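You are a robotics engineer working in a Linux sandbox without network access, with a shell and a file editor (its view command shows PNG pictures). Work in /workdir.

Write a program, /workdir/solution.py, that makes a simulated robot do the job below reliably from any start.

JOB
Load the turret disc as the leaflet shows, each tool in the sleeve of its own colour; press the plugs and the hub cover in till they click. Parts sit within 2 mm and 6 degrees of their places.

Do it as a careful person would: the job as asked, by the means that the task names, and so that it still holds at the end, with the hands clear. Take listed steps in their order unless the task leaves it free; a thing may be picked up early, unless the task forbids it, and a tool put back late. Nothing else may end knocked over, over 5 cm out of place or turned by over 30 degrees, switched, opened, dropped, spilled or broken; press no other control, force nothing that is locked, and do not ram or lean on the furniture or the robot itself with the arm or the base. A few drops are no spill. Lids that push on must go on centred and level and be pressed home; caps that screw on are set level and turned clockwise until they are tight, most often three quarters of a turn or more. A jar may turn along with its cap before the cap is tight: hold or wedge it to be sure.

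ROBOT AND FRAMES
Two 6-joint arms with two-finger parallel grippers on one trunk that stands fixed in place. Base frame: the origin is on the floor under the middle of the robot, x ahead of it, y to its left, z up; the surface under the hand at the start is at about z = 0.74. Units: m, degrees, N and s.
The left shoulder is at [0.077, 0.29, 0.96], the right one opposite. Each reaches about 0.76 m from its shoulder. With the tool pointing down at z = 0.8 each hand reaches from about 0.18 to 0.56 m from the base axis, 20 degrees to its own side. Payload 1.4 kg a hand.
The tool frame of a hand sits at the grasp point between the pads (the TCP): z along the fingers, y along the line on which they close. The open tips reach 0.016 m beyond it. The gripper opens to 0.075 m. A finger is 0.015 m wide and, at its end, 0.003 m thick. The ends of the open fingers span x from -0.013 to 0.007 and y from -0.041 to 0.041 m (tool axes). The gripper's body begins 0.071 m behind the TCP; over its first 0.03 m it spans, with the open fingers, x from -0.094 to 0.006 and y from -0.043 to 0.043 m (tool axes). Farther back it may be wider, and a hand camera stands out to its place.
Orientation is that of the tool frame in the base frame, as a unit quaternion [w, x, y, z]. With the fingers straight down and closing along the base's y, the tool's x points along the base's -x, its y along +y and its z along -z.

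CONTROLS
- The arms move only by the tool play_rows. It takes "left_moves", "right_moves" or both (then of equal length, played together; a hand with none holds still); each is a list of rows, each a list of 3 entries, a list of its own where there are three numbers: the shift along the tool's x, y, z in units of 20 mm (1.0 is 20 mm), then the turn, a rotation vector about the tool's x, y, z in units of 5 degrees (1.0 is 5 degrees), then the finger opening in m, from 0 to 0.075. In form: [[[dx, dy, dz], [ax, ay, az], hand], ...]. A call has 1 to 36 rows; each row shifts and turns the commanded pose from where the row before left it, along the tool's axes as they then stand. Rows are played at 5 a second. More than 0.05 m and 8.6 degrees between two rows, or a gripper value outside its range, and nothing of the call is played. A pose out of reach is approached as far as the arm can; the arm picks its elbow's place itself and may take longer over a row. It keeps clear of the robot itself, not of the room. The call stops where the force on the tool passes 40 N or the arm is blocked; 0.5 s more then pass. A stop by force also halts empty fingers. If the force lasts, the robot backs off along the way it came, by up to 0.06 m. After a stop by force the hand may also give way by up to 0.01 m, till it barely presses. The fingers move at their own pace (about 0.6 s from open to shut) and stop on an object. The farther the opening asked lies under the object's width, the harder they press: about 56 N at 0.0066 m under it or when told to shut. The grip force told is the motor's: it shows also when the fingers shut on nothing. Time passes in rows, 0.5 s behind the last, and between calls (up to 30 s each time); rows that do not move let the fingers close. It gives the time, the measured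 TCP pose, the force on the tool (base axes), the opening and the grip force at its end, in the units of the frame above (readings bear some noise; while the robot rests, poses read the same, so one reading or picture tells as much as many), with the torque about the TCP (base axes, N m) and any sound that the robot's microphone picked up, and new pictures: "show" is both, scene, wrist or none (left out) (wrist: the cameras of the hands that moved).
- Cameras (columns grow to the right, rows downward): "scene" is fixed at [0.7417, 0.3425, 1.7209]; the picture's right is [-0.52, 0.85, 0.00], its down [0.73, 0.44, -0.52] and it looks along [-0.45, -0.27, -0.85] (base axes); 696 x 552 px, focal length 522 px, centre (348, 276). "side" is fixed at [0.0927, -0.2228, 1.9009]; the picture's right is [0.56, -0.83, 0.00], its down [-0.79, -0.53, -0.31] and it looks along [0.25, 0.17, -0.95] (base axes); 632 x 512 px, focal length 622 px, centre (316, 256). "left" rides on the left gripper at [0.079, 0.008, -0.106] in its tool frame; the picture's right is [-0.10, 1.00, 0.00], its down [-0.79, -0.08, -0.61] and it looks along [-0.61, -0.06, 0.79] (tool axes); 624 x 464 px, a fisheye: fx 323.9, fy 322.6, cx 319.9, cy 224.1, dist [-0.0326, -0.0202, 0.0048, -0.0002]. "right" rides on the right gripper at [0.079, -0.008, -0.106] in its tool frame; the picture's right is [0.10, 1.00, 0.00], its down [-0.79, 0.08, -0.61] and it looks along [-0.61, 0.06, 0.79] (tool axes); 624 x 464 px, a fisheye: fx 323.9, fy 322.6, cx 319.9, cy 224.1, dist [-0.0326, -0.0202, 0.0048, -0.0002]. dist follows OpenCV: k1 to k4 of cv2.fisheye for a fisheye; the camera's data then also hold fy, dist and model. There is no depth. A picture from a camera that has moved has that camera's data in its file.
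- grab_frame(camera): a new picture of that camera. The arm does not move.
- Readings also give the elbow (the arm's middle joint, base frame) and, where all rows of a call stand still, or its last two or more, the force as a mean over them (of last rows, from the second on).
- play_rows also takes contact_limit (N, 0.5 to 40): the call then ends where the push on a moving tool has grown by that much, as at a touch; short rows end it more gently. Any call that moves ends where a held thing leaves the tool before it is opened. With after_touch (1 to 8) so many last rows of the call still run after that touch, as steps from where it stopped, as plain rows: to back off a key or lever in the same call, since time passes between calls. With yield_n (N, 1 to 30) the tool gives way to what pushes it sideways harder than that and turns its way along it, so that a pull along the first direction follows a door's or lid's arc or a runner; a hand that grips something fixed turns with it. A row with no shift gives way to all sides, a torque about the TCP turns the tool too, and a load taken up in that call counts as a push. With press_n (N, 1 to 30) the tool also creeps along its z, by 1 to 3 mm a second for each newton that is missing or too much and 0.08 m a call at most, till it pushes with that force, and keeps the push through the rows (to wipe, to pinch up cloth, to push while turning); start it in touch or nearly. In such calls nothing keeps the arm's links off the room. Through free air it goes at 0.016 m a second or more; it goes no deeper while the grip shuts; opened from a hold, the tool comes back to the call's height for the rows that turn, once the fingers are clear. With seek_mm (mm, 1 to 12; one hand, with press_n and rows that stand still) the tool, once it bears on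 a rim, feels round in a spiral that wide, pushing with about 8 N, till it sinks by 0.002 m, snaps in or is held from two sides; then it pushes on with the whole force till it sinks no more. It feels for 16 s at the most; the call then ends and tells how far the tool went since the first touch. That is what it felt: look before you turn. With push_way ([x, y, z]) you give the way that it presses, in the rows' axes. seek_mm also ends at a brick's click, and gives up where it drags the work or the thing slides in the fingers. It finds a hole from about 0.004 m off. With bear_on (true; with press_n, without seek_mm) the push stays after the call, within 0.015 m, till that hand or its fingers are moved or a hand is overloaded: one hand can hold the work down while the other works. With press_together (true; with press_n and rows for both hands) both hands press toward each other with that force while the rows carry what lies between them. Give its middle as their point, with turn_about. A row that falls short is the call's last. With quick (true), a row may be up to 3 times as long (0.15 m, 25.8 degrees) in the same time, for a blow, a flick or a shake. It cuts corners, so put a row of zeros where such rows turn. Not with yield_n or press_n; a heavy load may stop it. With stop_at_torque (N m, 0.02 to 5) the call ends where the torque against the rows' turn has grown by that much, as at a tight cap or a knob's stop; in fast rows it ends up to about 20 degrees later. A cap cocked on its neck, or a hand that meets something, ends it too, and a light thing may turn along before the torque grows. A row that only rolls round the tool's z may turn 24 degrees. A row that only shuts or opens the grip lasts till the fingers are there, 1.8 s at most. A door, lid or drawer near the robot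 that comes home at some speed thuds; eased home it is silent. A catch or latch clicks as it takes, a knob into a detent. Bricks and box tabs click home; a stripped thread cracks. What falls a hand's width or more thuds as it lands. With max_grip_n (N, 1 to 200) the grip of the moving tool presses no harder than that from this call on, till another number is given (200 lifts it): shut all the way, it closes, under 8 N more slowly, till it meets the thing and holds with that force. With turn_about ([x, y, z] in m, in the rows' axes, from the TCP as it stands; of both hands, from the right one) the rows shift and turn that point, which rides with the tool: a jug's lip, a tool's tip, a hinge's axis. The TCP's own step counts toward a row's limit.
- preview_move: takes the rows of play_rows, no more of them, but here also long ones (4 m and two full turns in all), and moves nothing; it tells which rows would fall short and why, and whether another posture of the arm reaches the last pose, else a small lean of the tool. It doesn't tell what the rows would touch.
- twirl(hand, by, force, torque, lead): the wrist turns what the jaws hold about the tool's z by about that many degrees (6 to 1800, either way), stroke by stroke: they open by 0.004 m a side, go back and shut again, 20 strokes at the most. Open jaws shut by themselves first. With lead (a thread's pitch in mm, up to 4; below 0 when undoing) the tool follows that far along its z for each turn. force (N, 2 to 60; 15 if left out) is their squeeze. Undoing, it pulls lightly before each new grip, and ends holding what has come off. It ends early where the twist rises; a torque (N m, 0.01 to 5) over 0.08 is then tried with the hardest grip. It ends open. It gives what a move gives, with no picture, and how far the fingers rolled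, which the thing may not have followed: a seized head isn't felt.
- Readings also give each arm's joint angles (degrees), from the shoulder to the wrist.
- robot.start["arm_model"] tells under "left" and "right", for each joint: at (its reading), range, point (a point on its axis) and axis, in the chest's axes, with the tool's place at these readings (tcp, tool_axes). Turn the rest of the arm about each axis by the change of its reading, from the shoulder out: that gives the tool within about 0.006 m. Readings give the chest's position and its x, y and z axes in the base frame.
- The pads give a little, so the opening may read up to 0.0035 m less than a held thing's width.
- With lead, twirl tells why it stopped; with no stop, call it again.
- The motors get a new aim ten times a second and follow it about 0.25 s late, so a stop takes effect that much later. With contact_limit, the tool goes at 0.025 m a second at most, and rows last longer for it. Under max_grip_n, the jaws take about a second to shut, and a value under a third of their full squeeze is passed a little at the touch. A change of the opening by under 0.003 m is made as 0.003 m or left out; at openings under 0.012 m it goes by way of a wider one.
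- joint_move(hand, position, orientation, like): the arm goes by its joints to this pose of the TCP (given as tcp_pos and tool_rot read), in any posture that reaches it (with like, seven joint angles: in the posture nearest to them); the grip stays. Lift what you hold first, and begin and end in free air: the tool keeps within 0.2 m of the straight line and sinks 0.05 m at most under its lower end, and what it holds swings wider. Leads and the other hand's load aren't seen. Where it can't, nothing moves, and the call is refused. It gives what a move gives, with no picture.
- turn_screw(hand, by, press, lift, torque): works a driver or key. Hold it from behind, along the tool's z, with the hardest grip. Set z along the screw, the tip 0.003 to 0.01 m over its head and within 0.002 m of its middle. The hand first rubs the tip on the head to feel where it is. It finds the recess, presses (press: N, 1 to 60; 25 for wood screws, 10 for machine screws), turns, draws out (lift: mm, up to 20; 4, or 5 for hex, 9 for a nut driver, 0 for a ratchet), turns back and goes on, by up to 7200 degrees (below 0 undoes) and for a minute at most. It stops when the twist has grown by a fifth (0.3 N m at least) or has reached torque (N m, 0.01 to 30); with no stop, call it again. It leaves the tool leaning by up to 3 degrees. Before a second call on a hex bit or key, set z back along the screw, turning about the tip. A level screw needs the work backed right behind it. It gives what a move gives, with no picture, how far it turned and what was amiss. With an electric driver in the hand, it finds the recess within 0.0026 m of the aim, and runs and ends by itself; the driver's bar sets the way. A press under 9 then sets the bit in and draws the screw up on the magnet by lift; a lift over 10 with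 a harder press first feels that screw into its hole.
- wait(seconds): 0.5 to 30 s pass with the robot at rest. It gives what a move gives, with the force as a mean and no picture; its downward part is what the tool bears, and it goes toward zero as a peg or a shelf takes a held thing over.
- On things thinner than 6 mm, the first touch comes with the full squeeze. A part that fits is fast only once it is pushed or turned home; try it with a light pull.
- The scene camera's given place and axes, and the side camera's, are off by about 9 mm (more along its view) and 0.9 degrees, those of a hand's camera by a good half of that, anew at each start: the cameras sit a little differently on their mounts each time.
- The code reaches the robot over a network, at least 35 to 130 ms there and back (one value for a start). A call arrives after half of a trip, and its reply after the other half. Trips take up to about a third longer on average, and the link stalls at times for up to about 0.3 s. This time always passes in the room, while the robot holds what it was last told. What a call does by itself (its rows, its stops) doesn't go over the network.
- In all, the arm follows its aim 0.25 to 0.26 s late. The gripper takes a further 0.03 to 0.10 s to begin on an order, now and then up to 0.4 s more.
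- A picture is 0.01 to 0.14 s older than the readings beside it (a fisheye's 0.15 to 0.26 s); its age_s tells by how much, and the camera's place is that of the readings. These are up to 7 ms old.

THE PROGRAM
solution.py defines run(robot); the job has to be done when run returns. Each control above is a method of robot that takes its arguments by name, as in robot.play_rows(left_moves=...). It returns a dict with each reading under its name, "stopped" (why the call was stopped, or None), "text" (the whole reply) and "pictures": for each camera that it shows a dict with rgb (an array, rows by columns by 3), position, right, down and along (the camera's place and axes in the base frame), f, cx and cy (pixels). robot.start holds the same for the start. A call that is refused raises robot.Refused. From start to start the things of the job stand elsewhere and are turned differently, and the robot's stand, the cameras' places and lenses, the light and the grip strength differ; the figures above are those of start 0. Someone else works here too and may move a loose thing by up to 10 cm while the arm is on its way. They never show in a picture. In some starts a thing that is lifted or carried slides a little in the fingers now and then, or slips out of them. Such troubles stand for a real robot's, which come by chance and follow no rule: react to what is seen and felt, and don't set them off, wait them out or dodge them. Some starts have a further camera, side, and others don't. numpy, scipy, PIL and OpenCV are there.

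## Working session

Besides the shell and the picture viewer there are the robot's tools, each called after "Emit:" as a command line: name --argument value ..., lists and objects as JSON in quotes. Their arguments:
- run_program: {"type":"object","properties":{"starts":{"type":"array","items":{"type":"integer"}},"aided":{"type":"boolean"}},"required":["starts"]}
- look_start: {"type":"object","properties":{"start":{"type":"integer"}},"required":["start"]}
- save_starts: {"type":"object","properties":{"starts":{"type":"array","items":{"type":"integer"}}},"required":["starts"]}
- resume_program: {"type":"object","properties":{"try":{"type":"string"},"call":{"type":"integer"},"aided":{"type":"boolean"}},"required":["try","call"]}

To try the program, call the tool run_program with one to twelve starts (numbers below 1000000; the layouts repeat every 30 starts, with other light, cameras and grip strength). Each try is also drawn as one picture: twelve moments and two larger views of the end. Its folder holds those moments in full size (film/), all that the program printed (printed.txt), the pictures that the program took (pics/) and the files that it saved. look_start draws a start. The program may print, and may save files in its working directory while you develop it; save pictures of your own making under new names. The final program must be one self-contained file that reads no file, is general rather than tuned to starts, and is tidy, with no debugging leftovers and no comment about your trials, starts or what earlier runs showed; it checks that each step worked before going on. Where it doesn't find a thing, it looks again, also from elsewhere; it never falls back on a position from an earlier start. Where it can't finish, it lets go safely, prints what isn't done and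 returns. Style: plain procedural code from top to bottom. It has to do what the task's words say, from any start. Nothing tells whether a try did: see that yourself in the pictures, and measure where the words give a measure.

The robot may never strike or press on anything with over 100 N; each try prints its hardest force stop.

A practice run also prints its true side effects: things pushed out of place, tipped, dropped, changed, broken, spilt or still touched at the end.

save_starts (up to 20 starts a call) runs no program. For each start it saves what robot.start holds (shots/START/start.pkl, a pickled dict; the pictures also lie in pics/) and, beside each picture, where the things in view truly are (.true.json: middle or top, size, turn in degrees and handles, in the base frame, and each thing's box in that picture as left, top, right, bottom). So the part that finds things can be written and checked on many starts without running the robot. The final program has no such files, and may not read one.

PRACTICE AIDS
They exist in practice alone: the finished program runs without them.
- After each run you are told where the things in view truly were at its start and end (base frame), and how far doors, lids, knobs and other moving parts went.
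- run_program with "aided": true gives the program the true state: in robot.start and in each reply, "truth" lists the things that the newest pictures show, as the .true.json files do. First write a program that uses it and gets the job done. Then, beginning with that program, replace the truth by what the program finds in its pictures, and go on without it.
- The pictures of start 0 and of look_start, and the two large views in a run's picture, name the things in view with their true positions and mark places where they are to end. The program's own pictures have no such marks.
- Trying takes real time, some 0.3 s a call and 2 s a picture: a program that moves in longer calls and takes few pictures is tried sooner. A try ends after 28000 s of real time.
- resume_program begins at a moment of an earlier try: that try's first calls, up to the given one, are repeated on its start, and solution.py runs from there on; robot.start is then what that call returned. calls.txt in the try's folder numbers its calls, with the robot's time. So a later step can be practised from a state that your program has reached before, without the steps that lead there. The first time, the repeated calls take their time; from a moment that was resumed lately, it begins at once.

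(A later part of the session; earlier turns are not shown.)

```bash
cd /workdir && cat src/e_calib.py src/e_room.py src/f_find.py src/g_survey.py
```

```text
# ---------------------------------------------------------------- learning how far the arms are off

def make_view(arm, picture):
    if "lens" not in arm:
        arm["lens"] = make_lens(picture)
    view = dict(arm=arm, lens=arm["lens"], rgb=picture["rgb"], joints=arm["joints"], slack=arm["slack"], width=arm["width"])
    return place_view(view, tool_now(arm))


def place_view(view, tool):
    view.update(tool=tool, camera=tool @ camera_mount(view["arm"], view["arm"]["tune"]), hand=gripper(tool, view["width"]))
    return view


def balance(views):
    """Sets a camera's colour gains so that the table's wood has its usual colour."""
    table = np.stack(np.meshgrid(np.linspace(0.22, 0.6, 30), np.linspace(-0.5, 0.5, 60), [TABLE]), -1)[:, :, 0]
    rgb = np.concatenate([sample(view["rgb"], pixels(view, table)).reshape(-1, 3) for view in views]).astype(float)
    wood = rgb[(rgb[:, 0] > 1.35 * rgb[:, 2]) & (rgb[:, 0] > 1.08 * rgb[:, 1]) & (rgb[:, 0] > 60)]
    ratios = np.median(wood / wood[:, 1:2], 0)
    views[0]["lens"]["gain"] = np.array(PALETTE["wood"][:3]) / ratios / np.median(wood[:, 1])


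def whitener(information, shift, turn):
    """Turns a pose's error into standard deviations, allowing for this much error that no picture reveals."""
    spread = np.linalg.inv(information + np.eye(6)) + np.diag([shift] * 3 + [turn] * 3) ** 2
    return np.linalg.cholesky(np.linalg.inv(spread)).T


def note_disc(view, disc, result):
    """Keeps where the disc was seen from the camera."""
    view["arm"]["fixes"].append((view["joints"], view["slack"], inverse(disc["pose"]) @ view["camera"],
                                 whitener(result["information"], 0.0005, 0.1 * DEG)))


def note_fingers(views):
    """Finds the open fingers in the clearest of these pictures, and so where the camera sits on the hand."""
    trials = []
    for view in views:
        fingers = gripper(view["tool"], view["width"])[:2]
        for reach in (24, 12):
            result = fit(fingers, [dict(view, hand=view["hand"][2:])], [], [0.006] * 3 + [0.2 * DEG] * 3, reach, view["tool"])
        tool = fingers[0]["pose"] @ pose([0, -view["width"] / 2, 0])
        trials.append((result["share"], inverse(tool) @ view["camera"], whitener(result["information"], 0.0004, DEG)))
    views[0]["arm"]["finger_fixes"] = [max(trials, key=lambda trial: trial[0])[1:]]


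def calibrate(job):
    """Fits both arms' errors and the disc's place to all that has been noted."""
    size = len(TUNE_MEAN)

    def misfit(values):
        disc = pose([*values[-3:-1], TABLE]) @ spin(2, values[-1])
        parts = []
        for arm, tune in zip(job["arms"], values[:-3].reshape(2, size)):
            parts.append((tune - TUNE_MEAN) / TUNE_SPREAD)
            mount = camera_mount(arm, tune)
            if arm["fixes"]:
                joints, slack, seen, whiten = (np.array(x) for x in zip(*arm["fixes"]))
                errors = (whiten @ to_six(seen @ inverse(modelled_tool(arm, joints, slack, tune) @ mount) @ disc)[..., None])[..., 0]
                parts.append((errors / (1 + (errors ** 2).sum(1, keepdims=True) / 25) ** 0.35).ravel())
            parts += [whiten @ to_six(seen @ inverse(mount)) for seen, whiten in arm["finger_fixes"]]
        return np.concatenate(parts)

    disc = job["disc"]["pose"]
    first = np.concatenate([arm["tune"] for arm in job["arms"]] + [[*disc[:2, 3], heading(disc)]])
    values = least_squares(misfit, first, x_scale=np.r_[TUNE_SPREAD, TUNE_SPREAD, 0.01, 0.01, 0.01], max_nfev=15).x
    for arm, tune in zip(job["arms"], values[:-3].reshape(2, size)):
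        arm["tune"] = tune
    job["disc"]["pose"] = pose([*values[-3:-1], TABLE]) @ spin(2, values[-1])


def spot_disc(view):
    """Searches one picture for the disc; notes and returns it if it is there."""
    room = room_round(pose([0.4, 0, TABLE]))[:2]
    chart = make_chart([view], room[:1], (0.2, -0.4), (0.66, 0.4))
    for place in sweep(chart, SHAPES["disc"], raised(np.eye(4), TABLE), np.arange(-15, 16, 5) * DEG, 1):
        disc = make_thing("disc", place)
        for reach in (14, 6, 3):
            result = fit([disc], [view], room, [0.02] * 3 + [4 * DEG] * 3, reach, raised(disc["pose"], 0.06))
        if result["share"] > 0.5 and result["amount"] > 120:
            note_disc(view, disc, result)
            return disc


# ---------------------------------------------------------------- free room

CELL, MAP_CORNER, MAP_SIZE = 0.002, np.array([-0.4, -1.2]), (800, 1200)
MARGINS = (0.0, 0.002, 0.004, 0.007, 0.011, 0.017)


def relief(things):
    """Maps of the things' heights, widened by each of the margins."""
    heights = np.full(MAP_SIZE, TABLE, np.float32)
    for thing in things:
        for part in thing["shape"]["solids"] if thing["name"] != "table" else ():
            cells = (carry(thing["pose"], part["corners"])[:, :2] - MAP_CORNER) / CELL
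            box = tuple(slice(int(a), int(b) + 2) for a, b in zip(cells.min(0), cells.max(0)))
            planes = part["planes"] @ inverse(thing["pose"])
            rise = np.where(np.abs(planes[:, 2]) < 1e-4, 1e-4, planes[:, 2])
            levels = -((np.moveaxis(np.mgrid[box], 0, -1) * CELL + MAP_CORNER) @ planes[:, :2].T + planes[:, 3]) / rise
            top, bottom = levels[..., rise > 0].min(-1), levels[..., rise < 0].max(-1)
            heights[box] = np.maximum(heights[box], np.where(top > bottom, top, 0))
    discs = [np.hypot(*np.mgrid[-9:10, -9:10]) * CELL <= margin + CELL / 4 for margin in MARGINS]
    return np.stack([cv2.dilate(heights, disc.astype(np.uint8)) for disc in discs], -1)


def under(maps, points):
    cells = np.clip(np.nan_to_num((points[..., :2] - MAP_CORNER) / CELL + 0.5).astype(int), 0, np.array(MAP_SIZE) - 1)
    return maps[cells[..., 0], cells[..., 1]]


def clearance(maps, points):
    """How many of the margins all these points keep."""
    return (under(maps, points) < points[..., 2:]).all(-2).sum(-1)


def skin(solids, spacing):
    """Points spread over the solids' surfaces."""
    points = [part["corners"] for part in solids]
    for corners in points[:]:
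        for a, b, c in corners[ConvexHull(corners).simplices]:
            count = int(np.linalg.norm([b - a, c - a, c - b], axis=1).max() / spacing) + 1
            points.append([a + ((b - a) * i + (c - a) * j) / count for i in range(count + 1) for j in range(count + 1 - i)])
    points = np.concatenate(points)
    return points[np.unique(np.floor(points / spacing), axis=0, return_index=True)[1]]


FINGER_SKIN = np.concatenate([FINGERS[1]["solids"][0]["corners"], skin(FINGERS[1]["solids"][:1], 0.005), skin(FINGERS[1]["solids"][1:], 0.009)])
PALM_SKIN = skin(PALM["solids"] + (block("dark", (0, 80), (-12, 12), (-122, -108)),), 0.013)
CAMERA_SKIN = skin([block("dark", (-11, 11), (-11, 11), (-22, 0))], 0.007)
WRIST_SKIN = carry(spin(1, np.pi / 2), skin([rod("dark", 62, -35, 98)], 0.02))


def hand_points(arm, q, tools, width):
    """Points all over the hand, its camera and the wrist, put a little low the farther they are from the fingertips."""
    fingers = [(FINGER_SKIN + [0, width / 2, 0]) * [1, side, 1] for side in (1, -1)]
    local = np.concatenate(fingers + [PALM_SKIN, carry(arm["mount"], CAMERA_SKIN)])
    doubt = 0.0005 + 0.035 * np.hypot(local[:, 0], local[:, 2] - 0.013)
    return np.concatenate([carry(tools, local) - doubt[:, None] * UP, carry(joint_frames(arm, q)[4], WRIST_SKIN) - 0.01 * UP], -2)


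def leaning_readings(arm, tools):
    """Joint readings for these poses, each leaned outward as far as is needed to keep the joints in range."""
    x, y, _ = (tools[:, :3, 3] - arm["base"]).T
    about = pose(tools[:, :3, 3]) @ spin(2, np.arctan2(y, x))
    q = readings_for(arm, about[:, None] @ spin(1, -np.arange(0, 50, 0.25) * DEG) @ (inverse(about) @ tools)[:, None])
    fits = joint_room(arm, q) > DEG
    return np.where(fits.any(1)[:, None], q[np.arange(len(q)), fits.argmax(1)], np.nan)


# ---------------------------------------------------------------- finding things

PARTS = ["cover"] + ["plug"] * 3 + ["holder"] * 5 + [colour + kind for kind in (" sleeve", " tool") for colour in SHANKS]


def everything(job):
    return job["fixtures"] + [job["disc"]] + job["parts"]


def without(things, absent):
    return [thing for thing in things if not any(thing is each for each in absent)]


def others(job, *things):
    return without(everything(job), things)


def loose(job, name=None):
    return [part for part in job["parts"] if name in (None, part["name"]) and not part["done"]]


def is_over(thing, place):
    corners, local = thing["shape"]["corners"], carry(inverse(thing["pose"]), place)
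    return ((local > corners.min(0)) & (local < corners.max(0)))[..., :2].all(-1)


def seat_of(job, name, station):
    place = job["disc"]["pose"] @ (pose([0, 0, 0.06]) if station is None else STATIONS[station])
    return raised(place, SEAT_HEIGHTS[name.split()[-1]])


def sockets(job, name):
    """The poses in which a part of this name may stand in its rack or in the seat that is being filled."""
    rack_name, places = SOCKETS.get(name.split()[-1], ("", []))
    racks = [rack["pose"] for rack in job["fixtures"] if rack["name"] == rack_name]
    seats = [seat_of(job, *job["step"])] if job["step"] and job["step"][0] == name else []
    return [rack @ pose(np.array(at) / 1000) @ spin(2, np.pi) for rack in racks for at in places] + seats


def settle(thing, views, scene, reach=10, blur=1.2):
    """Slides and turns a thing on its support till it suits the pictures, and rates it."""
    turn = 0.15 if thing["kind"] in ("holder", "rack", "leaflet") or slant(thing["pose"]) > 0.2 else 1e-4
    result = fit([thing], views, scene, [0.01, 0.01, 1e-4, 1e-4, 1e-4, turn], reach, pose(carry(thing["pose"], thing["shape"]["middle"])), blur)
    colours, area = agreement(thing, views, scene)
    thing.update(rating=colours + result["share"] * result["amount"] / (result["amount"] + 8), seen=area, colours=colours, share=result["share"])
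    return thing


def find_fixtures(job, views):
    """Finds the two racks and the leaflet."""
    job["fixtures"] = room_round(job["disc"]["pose"])
    chart = make_chart(views, everything(job), *table_bounds(job), 0.006)
    for name, widest in (("tool rack", 90), ("holder rack", 90), ("leaflet", 40)):
        places = sweep(chart, SHAPES[name], pose([0, 0, TABLE]), np.arange(-widest, widest, 5) * DEG, 3)
        found = [settle(make_thing(name, place), views, everything(job), 12, 1.5) for place in places]
        job["fixtures"] += [thing for thing in sorted(found, key=lambda thing: thing["rating"])[-1:] if thing["rating"] > 0.6]


def nearest_views(views, place, count):
    """The pictures that show a place best."""
    def worth(view):
        offset = place - view["camera"][:3, 3]
        far = trace(view["camera"][:3, 3], unit(offset)[None], view["hand"])[0][0]
        return is_valid(view, pixels(view, place)) * (0.3 + (far > 1)) / np.linalg.norm(offset)
    return [view for view in sorted(views, key=worth)[-count:] if worth(view) > 0]


def overlaps(a, b):
    offset = carry(a["pose"], a["shape"]["middle"]) - carry(b["pose"], b["shape"]["middle"])
    return np.linalg.norm(offset[:2]) < 0.022 and not b["done"]


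def is_in_reach(job, place):
    return min(np.linalg.norm((place - arm["base"])[:2]) for arm in job["arms"]) < 0.72 and not any(
        is_over(thing, place) for thing in job["fixtures"] if thing["name"] == "leaflet")


def is_free_table(job, place):
    table, *rest = job["fixtures"]
    return is_over(table, place) and is_in_reach(job, place) and not any(is_over(thing, place) for thing in rest if thing["name"] != "platform") and (
        np.linalg.norm((place - job["disc"]["pose"][:3, 3])[:2]) > 0.11)


def best_fit(name, places, views, scene):
    return max((settle(make_thing(name, place), views, scene) for place in places), key=lambda thing: thing["rating"])


def turned_round(place, angles):
    return place @ spin(2, np.array(angles) * DEG)


def is_likely(job, thing):
    return thing["rating"] > 0.7 and thing["share"] > 0.5 and is_in_reach(job, carry(thing["pose"], thing["shape"]["middle"]))


def standing_candidates(job, chart, views, name, count):
    """Rated guesses at parts of one name that stand upright on the table, in a rack or in a seat."""
    turns = np.arange(0, 90, 30) * DEG if name == "holder" else [0.0]
    places = [place for place in sweep(chart, SHAPES[name], pose([0, 0, TABLE]), turns) if is_free_table(job, place[:3, 3])][:2 * count + 2]
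    low, high = chart["grid"][0, 0, :2], chart["grid"][-1, -1, :2]
    for place in places + [p for p in sockets(job, name) if (p[:2, 3] > low).all() and (p[:2, 3] < high).all()]:
        near, scene = nearest_views(views, carry(place, SHAPES[name]["middle"]), 6), everything(job)
        if agreement(make_thing(name, place), near, scene)[0] > -0.25:
            for angles in ((0, 45), (0, 22, 45, 67)) if name == "holder" else ():
                place = best_fit(name, turned_round(place, angles), near, scene)["pose"]
            yield best_fit(name, turned_round(place, (0, 90, 180, 270) if name == "holder" else [0]), near, scene)


TUMBLES = np.concatenate([spin(2, np.arange(count) * 2 * np.pi / count) @ spin(1, tilt * DEG)
                          for tilt, count in ((0, 1), (22, 8), (45, 14), (67, 20), (87, 30), (110, 20), (135, 14), (158, 8), (180, 1))])


def colour_peaks(chart, colour, size):
    """The points in space at which a patch of this colour and size may be, the likeliest first."""
    levels, patches = TABLE + np.arange(1, 21) * 0.006, []
    for *_, behind, tints in chart["views"]:
        votes = np.min([support(tints, colour, np.roll(behind, shift, (0, 1))) for shift in ((0, 0), (2, 0), (-2, 0), (0, 2), (0, -2))], 0)
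        patches.append(cv2.dilate(np.maximum(votes, 0), np.ones((3, 3))))
    cube = np.dstack([gather(chart, patches, level) ** 3 for level in levels])
    cube = gaussian_filter(cube, size / 4 / np.array([chart["cell"], chart["cell"], 0.006]), mode="constant")
    peaks = sorted(np.argwhere((cube == maximum_filter(cube, 9)) & (cube > 0.01)), key=lambda peak: -cube[tuple(peak)])
    return [chart["grid"][i, j] + levels[k] * UP for i, j, k in peaks]


def gap_under(form, places, ground):
    """How high a shape floats at these poses; what stands well above a point of it counts as a wall beside it."""
    points = carry(places, form["points"])
    gaps = points[..., 2] - under(ground, points)
    return np.where(gaps > -0.007, gaps, points[..., 2] - TABLE).min(-1)


def rested(thing, ground):
    """Two poses for a fitted thing: rolled level as it leans, and rocked on till it rests on what is under it."""
    form, turn = thing["shape"], thing["pose"][:3, :3]
    bearing, tilt = np.arctan2(turn[1, 2], turn[0, 2]), slant(thing["pose"])
    roll = heading(inverse(spin(2, bearing) @ spin(1, tilt)) @ thing["pose"]) * (thing["kind"] == "holder")
    roll = np.round(roll / (np.pi / 2)) * np.pi / 2 if np.sin(tilt) > 0.5 else roll
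    rocks = np.linspace(-50, 50, 201) * DEG
    places = pose(carry(thing["pose"], form["balance"])) @ spin(2, bearing) @ spin(1, tilt + rocks) @ spin(2, roll) @ pose(-form["balance"])
    gaps = gap_under(form, places, ground)
    rest = np.where(gaps == maximum_filter(gaps, 21), np.abs(rocks), 9).argmin()
    return places[100], raised(places[rest], -gaps[rest])


def marking(name):
    """The colour by which a part is searched for, and the corners of what has that colour."""
    form = SHAPES[name]
    colour = next(part["colour"] for part in form["solids"] if COLOURS[part["colour"]] not in form["unmarked"])
    return colour, np.concatenate([part["corners"] for part in form["solids"] if part["colour"] == colour])


def tumbled_guesses(name, anchor, peak, views, scene, ground):
    """Different stances that suit the pictures, each with a certain point of the part near the peak."""
    places, chosen = pose(peak) @ TUMBLES @ pose(-anchor), []
    gaps = gap_under(SHAPES[name], places, ground)
    for place in sorted(raised(places, -gaps)[np.abs(gaps) < 0.014], key=lambda place: -agreement(make_thing(name, place), views, scene)[0]):
        if all(place[:3, 2] @ other[:3, 2] < np.cos(20 * DEG) for other in chosen):
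            chosen.append(place)
    return [make_thing(name, place) for place in chosen[:9]]


def tumbled_fit(job, views, name, peak):
    """The best guess at a part that lies or leans in any way with its colour near a point, or None."""
    form, scene, near, marked = SHAPES[name], everything(job), nearest_views(views, peak, 5), marking(name)[1]
    ground, trials = cv2.erode(relief(scene)[..., 0], np.ones((3, 3))), []
    for anchor in ((marked.min(0) + marked.max(0)) / 2, form["middle"]):
        for thing in tumbled_guesses(name, anchor, peak, near[-3:], scene, ground):
            for reach in (18, 6):
                fit([thing], near, scene, [0.008, 0.008, 0.004, 0.2, 0.2, 0.2], reach, pose(carry(thing["pose"], form["middle"])), 1.2)
            trials += [(settle(make_thing(name, place), near, scene), doubt) for place, doubt in zip(rested(thing, ground), (0.1, 0))]
    finals = [(best_fit(name, turned_round(thing["pose"], (0, 90, 180, 270) if name == "holder" else [0]), near, scene), doubt)
              for thing, doubt in sorted(trials, key=lambda trial: trial[1] - trial[0]["rating"])[:3]]
    return max(finals, key=lambda trial: trial[0]["rating"] - trial[1])[0] if finals else None


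def fallen_candidates(job, chart, views, name, count):
    """Rated guesses at parts of one name, in any stance."""
    colour, marked = marking(name)
    peaks = [peak for peak in colour_peaks(chart, colour, np.ptp(marked[:, 0])) if is_in_reach(job, peak)]
    return filter(None, [tumbled_fit(job, views, name, peak) for peak in peaks[:count + 2]])


def second_opinion(job, views, thing):
    """A part that seems to stand but fits poorly may in truth lie or lean."""
    if thing["rating"] > 1.1 or slant(thing["pose"]) > 0.01:
        return thing
    other = tumbled_fit(job, views, thing["name"], carry(thing["pose"], marking(thing["name"])[1].mean(0)))
    return other if other and other["rating"] > thing["rating"] + 0.15 else thing


def missing_parts(job):
    names = list(PARTS)
    for part in job["parts"]:
        names.remove(part["name"])
    return names


def find_parts(job, views, low, high):
    """Searches a region for the parts that are missing: the bulky ones first, so that they are not taken for tools."""
    for guess in (standing_candidates, fallen_candidates):
        for tools in (False, True):
            names = [name for name in missing_parts(job) if name.endswith("tool") == tools]
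            chart = names and make_chart(views, everything(job), low, high)
            candidates = [thing for name in dict.fromkeys(names) for thing in guess(job, chart, views, name, names.count(name))]
            job.setdefault("candidates", []).extend(candidates)  #dev
            for thing in sorted(candidates, key=lambda thing: -thing["rating"]):
                if is_likely(job, thing) and thing["name"] in missing_parts(job) and not any(overlaps(thing, part) for part in job["parts"]):
                    job["parts"].append(second_opinion(job, views, thing))
                    thing = job["parts"][-1]; job["candidates"].append(thing)  #dev
                    note("  found", thing["name"], mm(thing["pose"][:3, 3]), "tilt %.0f rating %.2f share %.2f" % (slant(thing["pose"]) / DEG, thing["rating"], thing["share"]), true_state(thing)) if len(names) < 5 else 0  #dev


# ---------------------------------------------------------------- looking round

PARKED = (45, 0.26, 1.02, 0, 0)
ROUND = ((48, 0.27, 1.0, 0, -4), (22, 0.26, 1.0, -12, -5), (-10, 0.25, 1.0, 0, -6), (-45, 0.28, 1.0, 0, -3), (-52, 0.43, 0.96, 20, 12),
         (-28, 0.42, 0.96, -35, 10), (-12, 0.42, 0.96, 5, 11), (15, 0.42, 0.96, 0, 10), (42, 0.42, 0.96, 0, 10))
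SECOND_ROUND = tuple((azimuth, 0.3, height, 0, lean) for height, lean in ((0.98, 0), (1.05, 15)) for azimuth in (-55, -40, -25, -10))


def seen_in(arm, reply):
    return make_view(arm, reply["pictures"][arm["hand"]])


def look_round(job, stops):
    """Takes each hand's camera through these stops, while the other hand is parked."""
    views = []
    for arm in job["arms"]:
        views += [seen_in(arm, swing(job, arm, [joints_for(arm, round_foot(arm, *stop))], True)) for stop in stops]
        swing(job, arm, [joints_for(arm, round_foot(arm, *PARKED))])
    return views


def first_look(job):
    views = [seen_in(arm, job["robot"].start) for arm in job["arms"]]
    for arm in job["arms"]:
        arm["opening"] = 0.075
        swing(job, arm, [joints_for(arm, round_foot(arm, *PARKED))])
    return views + look_round(job, ROUND)


def table_bounds(job):
    corners = carry(job["disc"]["pose"], SHAPES["table"]["corners"])
    return corners.min(0)[:2], corners.max(0)[:2]


def learn_room(job, views):
    """Calibrates the arms on the disc and finds what stands fixed; tells whether the disc was there."""
    for arm in job["arms"]:
        own = [view for view in views if view["arm"] is arm]
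        balance(own)
        note_fingers(own[:4])
        arm["fixes"] = []
    discs = [disc for disc in map(spot_disc, views) if disc]
    if not all(arm["fixes"] for arm in job["arms"]):
        return False
    job["disc"] = discs[len(discs) // 2]
    calibrate(job)
    for view in views:
        place_view(view, modelled_tool(view["arm"], view["joints"], view["slack"], view["arm"]["tune"]))
    find_fixtures(job, views)
    return True
```

```bash
cd /workdir && cat src/h_plan.py src/i_move.py
```

```text
# ---------------------------------------------------------------- choosing grasps

LEANS, FACINGS = np.arange(-172, 183, 6) * DEG, np.arange(24) * 15 * DEG
PAD = np.array([0.0, 0.0, 0.011])
# In mm: how wide a part is where it is held, how deep it goes into its seat,
# and at what height on it the fingertips end when they come from its top and from its foot.
HOLDS = {"cover": (54, 8, 13, 17), "plug": (22, 12, 17, 10), "holder": (44, 36, 43, 60), "sleeve": (32, 26, 27.5, 34),
         "white tool": (28, 37, 57, 73), "orange tool": (28, 37, 57, 73), "green tool": (14, 37, 48, 55),
         "red tool": (10, 37, 48, 55), "blue tool": (12, 37, 50, 55)}
GAPS = (0.008, 0.0045)
TIGHTNESS = np.array([np.inf, 16, 8, 3, 1, 0.3, 0])
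FINGERTIP = np.array([corner for corner in FINGERS[1]["solids"][0]["corners"] if corner[2] > 0 and corner[1] == 0])


def hold_of(part):
    return dict(zip(("width", "depth", "from top", "from foot"), np.array(HOLDS.get(part["name"]) or HOLDS[part["kind"]]) / 1000))


def lift_of(part):
    """How far a part must rise to be free of the table or of a bore."""
    return 0.012 + hold_of(part)["depth"] * (part["pose"][2, 3] > TABLE + 0.002 and slant(part["pose"]) < 0.5)


def heights(places, points):
    return carry(places, points)[..., 2]


def grasps(part, place):
    """Tool poses round a part at a place, by their lean and facing in the part's axes; the fingertips stay off its support."""
    tools, hold = tool_pose((0, 0, 0), FACINGS, LEANS[:, None]) @ pose(-PAD), hold_of(part)
    tips = heights(tools, FINGERTIP)
    tools = place @ raised(tools, np.where(np.abs(LEANS[:, None]) < np.pi / 2, hold["from top"] - tips.min(-1), hold["from foot"] - tips.max(-1)))
    return raised(tools, np.maximum(0, heights(place, part["shape"]["corners"]).min() + 0.002 - heights(tools, FINGERTIP).min(-1)))


def trouble(job, maps, part, place, gap, lift, care):
    """By arm, lean and facing, how awkward it is to hold the part at this place with the fingers so far open and to rise from there."""
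    tools, costs = grasps(part, place), np.full((2, len(LEANS), len(FACINGS)), np.inf)
    lean = np.arccos(np.clip(-tools[..., 2, 2], -1, 1))
    usable = (lean < 66 * DEG) & (np.abs(tools[..., 2, 1]) < 0.3)
    habit = care * (lean / (22 * DEG)) ** 2 + ((lean * np.sign(tools[..., 2, 0]) + 12 * DEG) / (32 * DEG)) ** 2 + 15 * np.abs(tools[..., 2, 1])
    tools, habit = tools[usable], habit[usable]
    for arm, cost in zip(job["arms"], costs):
        q = readings_for(arm, tools)
        room = np.minimum(joint_room(arm, q), joint_room(arm, readings_for(arm, raised(tools, lift))))
        fits = room > 3 * DEG
        level = np.zeros(room.shape, int)
        level[fits] = clearance(maps, hand_points(arm, q[fits], tools[fits], hold_of(part)["width"] + 2 * gap))
        posture = (q[..., 4] / (40 * DEG)) ** 2 + (q[..., 5] / (130 * DEG)) ** 2 + 3 * np.exp(-room / (5 * DEG))
        posture += care * 3 * np.exp((STRAIGHTEST - q[..., 2]) / (10 * DEG))
        cost[usable] = np.where(fits, TIGHTNESS[level] + habit + posture, np.inf)
    return costs


def face_on(part, costs):
    """Rules out the facings that would take a square holder by its edges."""
    return np.where((np.arange(len(FACINGS)) % 6 > 0) & (part["kind"] == "holder"), np.inf, costs)


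def pairings(part, here, there):
    """Adds the costs at both ends of a carry, by arm, lean, facing and the turn given to the part on the way."""
    index = np.arange(len(FACINGS))
    return face_on(part, here)[..., None] + there[..., (index[:, None] + index) % len(index)]


def cheapest(job, part, total, goal, gaps, staged):
    arm, lean, facing, turn = np.unravel_index(total.argmin(), total.shape)
    return dict(cost=total.min(), part=part, arm=job["arms"][arm], grasp=inverse(part["pose"]) @ grasps(part, part["pose"])[lean, facing],
                gap=gaps[arm, lean, facing], goal=goal @ spin(2, FACINGS[turn]), staged=staged, choice=(arm, lean, facing))


def is_hidden(arm, maps, part):
    """By lean and facing, whether something stands between the hand's camera and the part just before the grasp."""
    middle = carry(part["pose"], part["shape"]["middle"])
    eyes = (raised(grasps(part, part["pose"]), 0.02) @ arm["mount"])[..., None, :3, 3]
    return clearance(maps, middle + np.linspace(0.2, 1, 20)[:, None] * (eyes - middle)) < 3


def picking_costs(job, maps, part):
    """The costs of taking a part from where it is, and the finger gaps that go with them."""
    costs = np.array([trouble(job, maps, part, part["pose"], gap, lift_of(part), 0.3) + k for k, gap in enumerate(GAPS)])
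    blind = np.array([is_hidden(arm, maps, part) for arm in job["arms"]])
    return costs.min(0) + 3 * blind + part.get("refused", 0), np.array(GAPS)[costs.argmin(0)]


def free_spots(job, maps, count, wanted=0.07):
    """Roomy places on the table, spread out and best near the robot."""
    places = np.dstack([*np.mgrid[:MAP_SIZE[0], :MAP_SIZE[1]], 0 * maps[..., 0]]) * CELL + [*MAP_CORNER, TABLE]
    free = (maps[..., 0] < TABLE + 0.001) & is_over(job["fixtures"][0], places)
    room, places = cv2.distanceTransform(free.astype(np.uint8), cv2.DIST_L2, 5)[::5, ::5] * CELL, places[::5, ::5]
    away = np.linalg.norm(places - job["disc"]["pose"][:3, 3] + [0.1, 0, 0], axis=2)
    worth, spots = np.where(room > 0.032, np.minimum(room, wanted) - 0.15 * away, -9), []
    while len(spots) < count and worth.max() > -9:
        spots.append(places[np.unravel_index(worth.argmax(), worth.shape)])
        worth[np.linalg.norm(places - spots[-1], axis=2) < 0.05] = -9
    return [pose(spot) for spot in spots]


def tipped(part, spot, heading_, tilt):
    """The pose in which a part touches the table at this tilt, with its middle over a spot."""
    turn = spin(2, heading_) @ spin(1, tilt) @ pose(-part["shape"]["middle"])
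    return spot @ raised(turn, -heights(turn, part["shape"]["corners"]).min())


def plan_carry(job, part, seat):
    """The best way to bring a part to its seat: at once or, where that is much easier, by way of a free spot on the table.

    A fallen part that cannot be stood up from where it is, is first laid down so that it can."""
    maps = relief([thing for thing in everything(job) if thing is not part])
    here, gaps = picking_costs(job, maps, part)
    there = trouble(job, maps, part, seat, GAPS[1], hold_of(part)["depth"] + 0.015, 1.5 if part["kind"] in ("plug", "cover") else 1)
    there[:, np.abs(LEANS) > np.pi / 2] = np.inf
    turns = 1 if part["kind"] == "holder" else len(FACINGS)
    plans = [cheapest(job, part, pairings(part, here, there)[..., :turns], seat, gaps, False)]
    detour = 15 if hold_of(part)["width"] < 0.015 else 3
    for spot in free_spots(job, maps, 14) if not plans[0]["cost"] < here.min() + there.min() + detour + 1 else ():
        midway = trouble(job, maps, part, spot, GAPS[0], 0.012, 0.3)
        onward = [pairings(part, np.roll(midway, -k, -1), there)[..., :turns].min() for k in range(len(FACINGS))]
        plans.append(cheapest(job, part, pairings(part, here, midway) + onward + detour, spot, gaps, True))
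    tilt = max(slant(part["pose"]) - 68 * DEG, min(slant(part["pose"]), 90 * DEG))
    for spot in free_spots(job, maps, 8, 0.1) if tilt > 30 * DEG and not min(plan["cost"] for plan in plans) < 25 else ():
        for angle in FACINGS[::2]:
            place = tipped(part, spot, angle, tilt)
            midway, flat = (trouble(job, maps, part, each, GAPS[0], 0.012, 0.3) for each in (place, tipped(part, spot, angle, 87 * DEG)))
            onward = (flat.min((0, 2)) + np.where(np.abs(LEANS) < 45 * DEG, np.abs(LEANS) / (10 * DEG), np.inf)).min()
            plans.append(cheapest(job, part, pairings(part, here, midway) + onward + 25, place, gaps, True))
    return min(plans, key=lambda plan: plan["cost"])


def plan_aside(job, part):
    """The best way to stand a part on a free spot well away from where it is."""
    maps = relief(others(job, part))
    here, gaps = picking_costs(job, maps, part)
    spots = [spot for spot in free_spots(job, maps, 14) if distance(spot, part["pose"]) > 0.1]
    return min((cheapest(job, part, pairings(part, here, trouble(job, maps, part, spot, GAPS[0], 0.012, 0.3)), spot, gaps, True)
                for spot in spots), key=lambda plan: plan["cost"])


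def gets_shut_in(job, part):
    """Whether a part near the disc will be hard to take once the parts that go in before it are seated."""
    last = max(k for k, (name, _) in enumerate(STEPS) if name == part["name"])
    seated = [make_thing(name, seat_of(job, name, station)) for name, station in STEPS[:last]]
    now, later = (face_on(part, picking_costs(job, relief(others(job, part) + extra), part)[0]).min() for extra in ([], seated))
    return later > max(12, now + 5)


def in_the_way(job, part, seat, cost):
    """The fewest loose parts without which a part could be brought to its seat at much less than this cost."""
    def cost_without(things):
        return plan_carry(dict(job, parts=without(job["parts"], things)), part, seat)["cost"]

    def nearness(thing):
        return min(distance(thing["pose"], place) for place in (part["pose"], seat))

    near = sorted((thing for thing in without(loose(job), [part]) if nearness(thing) < 0.16), key=nearness)
    least = cost_without(near)
    for thing in near[::-1] if least + 10 < cost else ():
        if cost_without(without(near, [thing])) < least + 4:
            near = without(near, [thing])
    return near if least + 10 < cost else []


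# ---------------------------------------------------------------- shoving a part out of a place where it cannot be grasped

SHOVE = 0.035
ATTITUDES = (tool_pose((0, 0, 0), np.arange(-45, 46, 15)[:, None, None] * DEG, np.arange(-6, 64, 4)[:, None] * DEG)
             @ spin(2, np.arange(-100, 101, 25) * DEG) @ pose([0, 0, -0.0155]))


def shove_ways(job, maps, part):
    """The straight ways along which a part is free to slide, each with the cost of the place that it leads to, cheapest first."""
    ground, ways = cv2.erode(maps[..., 0], np.ones((3, 3))), []
    for way in ring(24):
        shifts, least = np.arange(14)[:, None] * 0.01 * way, np.inf
        points = carry(pose(shifts) @ part["pose"], part["shape"]["points"])
        caught = (under(ground, points) > points[..., 2] + 0.003).sum(1)
        free = np.r_[(caught > caught[0]) | ~is_over(job["fixtures"][0], points + 0.04 * way).all(1), True].argmax()
        for shift in shifts[3:free:2]:
            place = pose(shift) @ part["pose"]
            cost = min(50, trouble(job, maps, part, place, GAPS[0], 0.012, 0.3).min()) + 70 * np.linalg.norm(shift)
            cost += 90 * min(np.linalg.norm((place[:3, 3] - arm["base"])[:2]) for arm in job["arms"])
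            ways += [(cost, shift)] if cost < least - 2 else []
            least = min(least, cost)
    return sorted(ways, key=lambda way: way[0])


def shoves_along(arm, maps, own, shift, tip):
    """The two best poses from which an arm can push a part through a whole shift, with its shut tips aimed at a point."""
    way, tools = unit(shift), pose(tip) @ spin(2, np.arctan2(*(tip - arm["base"])[1::-1])) @ ATTITUDES
    tools = raised(tools, tip[2] - heights(tools, FINGERTIP).min(-1))
    fits = joint_room(arm, readings_for(arm, tools)) > 0
    tools, backs = tools[fits & (fits.cumsum(1) < 5)], np.arange(0.009, 0.07, 0.003)
    points = hand_points(arm, readings_for(arm, tools), tools, 0.0)
    fingers = points[:, :2 * len(FINGER_SKIN):3]
    clear = np.array([(under(own, fingers - back * way) < fingers[..., 2]).all(1) for back in backs])
    shifts = (np.arange(0, np.linalg.norm(shift) + 0.02, 0.018)[:, None] - backs[clear.argmax(0)])[..., None] * way
    room = joint_room(arm, readings_for(arm, raised(pose(shifts) @ tools, np.array([0, 0.015])[:, None, None]))).min((0, 1))
    fits = np.nonzero(clear.any(0) & (room > 3 * DEG))[0]
    costs = TIGHTNESS[clearance(maps, points[fits] + shifts[:, fits, None]).min(0)] + 100 * backs[clear.argmax(0)[fits]]
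    costs += 4 * np.exp(-room[fits] / (8 * DEG))
    return [(costs[k], pose(shifts[0, fits[k]]) @ tools[fits[k]]) for k in np.argsort(costs)[:2] if np.isfinite(costs[k])]


def plan_shoves(job, part):
    """Ways to push a part a little toward a better place, cheapest first. It is best pushed low down and at its middle."""
    maps, own, plans = relief(others(job, part)), relief([part])[..., 3], []
    middle, levels = carry(part["pose"], part["shape"]["balance"]), heights(part["pose"], part["shape"]["corners"])
    low = levels.min() + np.clip(middle[2] - levels.min() - 0.006, 0.003, 0.01)
    for worth, shift in shove_ways(job, maps, part):
        for height, aside, extra in ((0, 0, 0), (0.4, 0, 3), (0, 1, 3), (0, -1, 3), (0.4, 1, 6), (0.4, -1, 6), (0.65, 0, 7)):
            tip = np.r_[middle[:2], low + height * (levels.max() - low)] + 0.006 * aside * np.cross(UP, unit(shift))
            for arm in job["arms"] if all(worth + extra + 3 < plan["cost"] for plan in plans) else ():
                plans += [dict(cost=worth + extra + cost, part=part, arm=arm, grasp=inverse(part["pose"]) @ tool, way=unit(shift))
                          for cost, tool in shoves_along(arm, maps, own, shift, tip)]
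    return sorted(plans, key=lambda plan: plan["cost"])


# ---------------------------------------------------------------- getting about

RISES = np.arange(0, 0.3, 0.02)
LOWEST_CRUISE = TABLE + 0.1


def cruise_room(arm, maps, q):
    """How many margins the hand and its load keep at these joint readings, with height to spare for sagging and sliding."""
    tools = modelled_tool(arm, q, 0, arm["tune"])
    points = [hand_points(arm, q, tools, max(arm["width"], arm["opening"]))]
    if arm["held"]:
        points.append(carry(tools @ arm["grip"], arm["held"]["shape"]["corners"]) - 0.02 * UP)
    return clearance(maps, np.concatenate(points, -2) - 0.015 * UP)


def column(arm, maps, tool):
    """Joint readings from a pose straight up as far as the arm goes, and the index from which the hand is clear of all things."""
    q = leaning_readings(arm, raised(tool, RISES))
    q = q[:np.r_[np.isnan(q[:, 0]), True].argmax()] if not np.isnan(q[0, 0]) else arm["joints"][None]
    return q, min(len(q) - 1, np.r_[cruise_room(arm, maps, q) == len(MARGINS), True].argmax())


def drawn_in(arm, q):
    """Joint readings that hold the hand high and near the arm's foot, in the same direction as these."""
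    return joints_for(arm, round_foot(arm, arm["side"] * q[0] / DEG, 0.3, 1.04, 0, 10))


def travel(job, arm, tool, picture=False, spare=0.0):
    """Takes the hand straight up, then across by the lowest clear way, to a clear height over a pose; higher if it is blocked."""
    make_way(job, arm)
    maps = np.maximum(relief(others(job, arm["held"])), LOWEST_CRUISE) + spare
    up, first = column(arm, maps, tool_now(arm))
    arm.update(nudge=np.eye(4), trail=np.zeros(6), parked=False)
    down, last = column(arm, maps, tool)
    ways = [(up[:first + k + 1], [], down[last:last + k + 1][::-1]) for k in range(8)]
    ways += [(up[:first + 3], [drawn_in(arm, up[0]), drawn_in(arm, down[0])], down[last:last + 3][::-1])]

    def room(way):
        stops = [way[0][-1], *way[1], way[2][0]]
        return cruise_room(arm, maps, np.concatenate([np.linspace(a, b, 30)[1:-1] for a, b in zip(stops[:-1], stops[1:])])).min()

    rise, across, sink = next((way for way in ways if room(way) == len(MARGINS)), None) or max(ways[::-1], key=room)
    note("travel", arm["hand"], len(rise), len(across), len(sink), room((rise, across, sink)))  #dev
    if len(rise) > 1 and swing(job, arm, rise[1:], pace=0.6)["stopped"] and arm["held"]:
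        raise Dropped
    reply = swing(job, arm, [*across, *sink], picture)
    arm["trail"] = arm["command"] - arm["joints"]
    return travel(job, arm, tool, picture, 0.06) if reply["stopped"] and not spare else reply


def park(job, arm):
    if not arm["parked"]:
        travel(job, arm, round_foot(arm, *PARKED))
        arm["parked"] = True


def make_way(job, arm):
    park(job, job["arms"][arm is job["arms"][0]])


def glide(job, arm, tool, picture=False, pace=0.4):
    """Moves the tool straight to a pose, allowing for how the arm trails its command."""
    start = tool_now(arm)
    shift, turn = tool[:3, 3] - start[:3, 3], to_six(inverse(start) @ tool)[3:]
    share = np.linspace(0, 1, 2 + int(np.linalg.norm(shift) / 0.012))[1:, None]
    tools = pose(share * shift) @ start @ from_six(share * np.r_[0, 0, 0, turn])
    return swing(job, arm, leaning_readings(arm, tools) + arm["trail"], picture, pace)


def miss(arm, tool, point):
    """How far a point that rides with the tool is from where it would be at this pose."""
    return carry(tool_now(arm), point) - carry(tool, point)


def steer(job, arm, tool, point=PAD, within=0.0006):
    """Corrects what is left between the tool and a pose near by; returns what is then still left."""
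    for turn in range(3):
        arm["trail"], left = arm["command"] - arm["joints"], miss(arm, tool, point)
        if np.linalg.norm(left * [1, 1, within / 0.0015]) < within or (turn > 1 and np.linalg.norm(left) > 0.006):
            break
        glide(job, arm, tool)
    return miss(arm, tool, point)


def push(job, arm, places, force, picture=False):
    """Bears straight down on the held part with a force, while aiming it at these poses in turn."""
    offsets = push_offsets(arm, arm["joints"], carry(forward(arm, arm["joints"]), arm["grip"][:3, 3]))
    return swing(job, arm, readings_for(arm, np.array(places) @ inverse(arm["grip"])) + force * offsets, picture, 0.35)


def is_allowed(job, arm, tool, opening):
    """Asks the robot whether it lets the hand come down to a pose."""
    make_way(job, arm)
    q = leaning_readings(arm, raised(pose([-0.001, 0, 0]) @ tool, np.array([0.04, -0.001])))
    path = np.concatenate([np.linspace(arm["command"], q[0], 7)[1:], q[1:]])
    return not np.isnan(path).any() and f" {len(path)} (row" not in job["robot"].preview_move(**rows_along(arm, path, opening))["text"]
```

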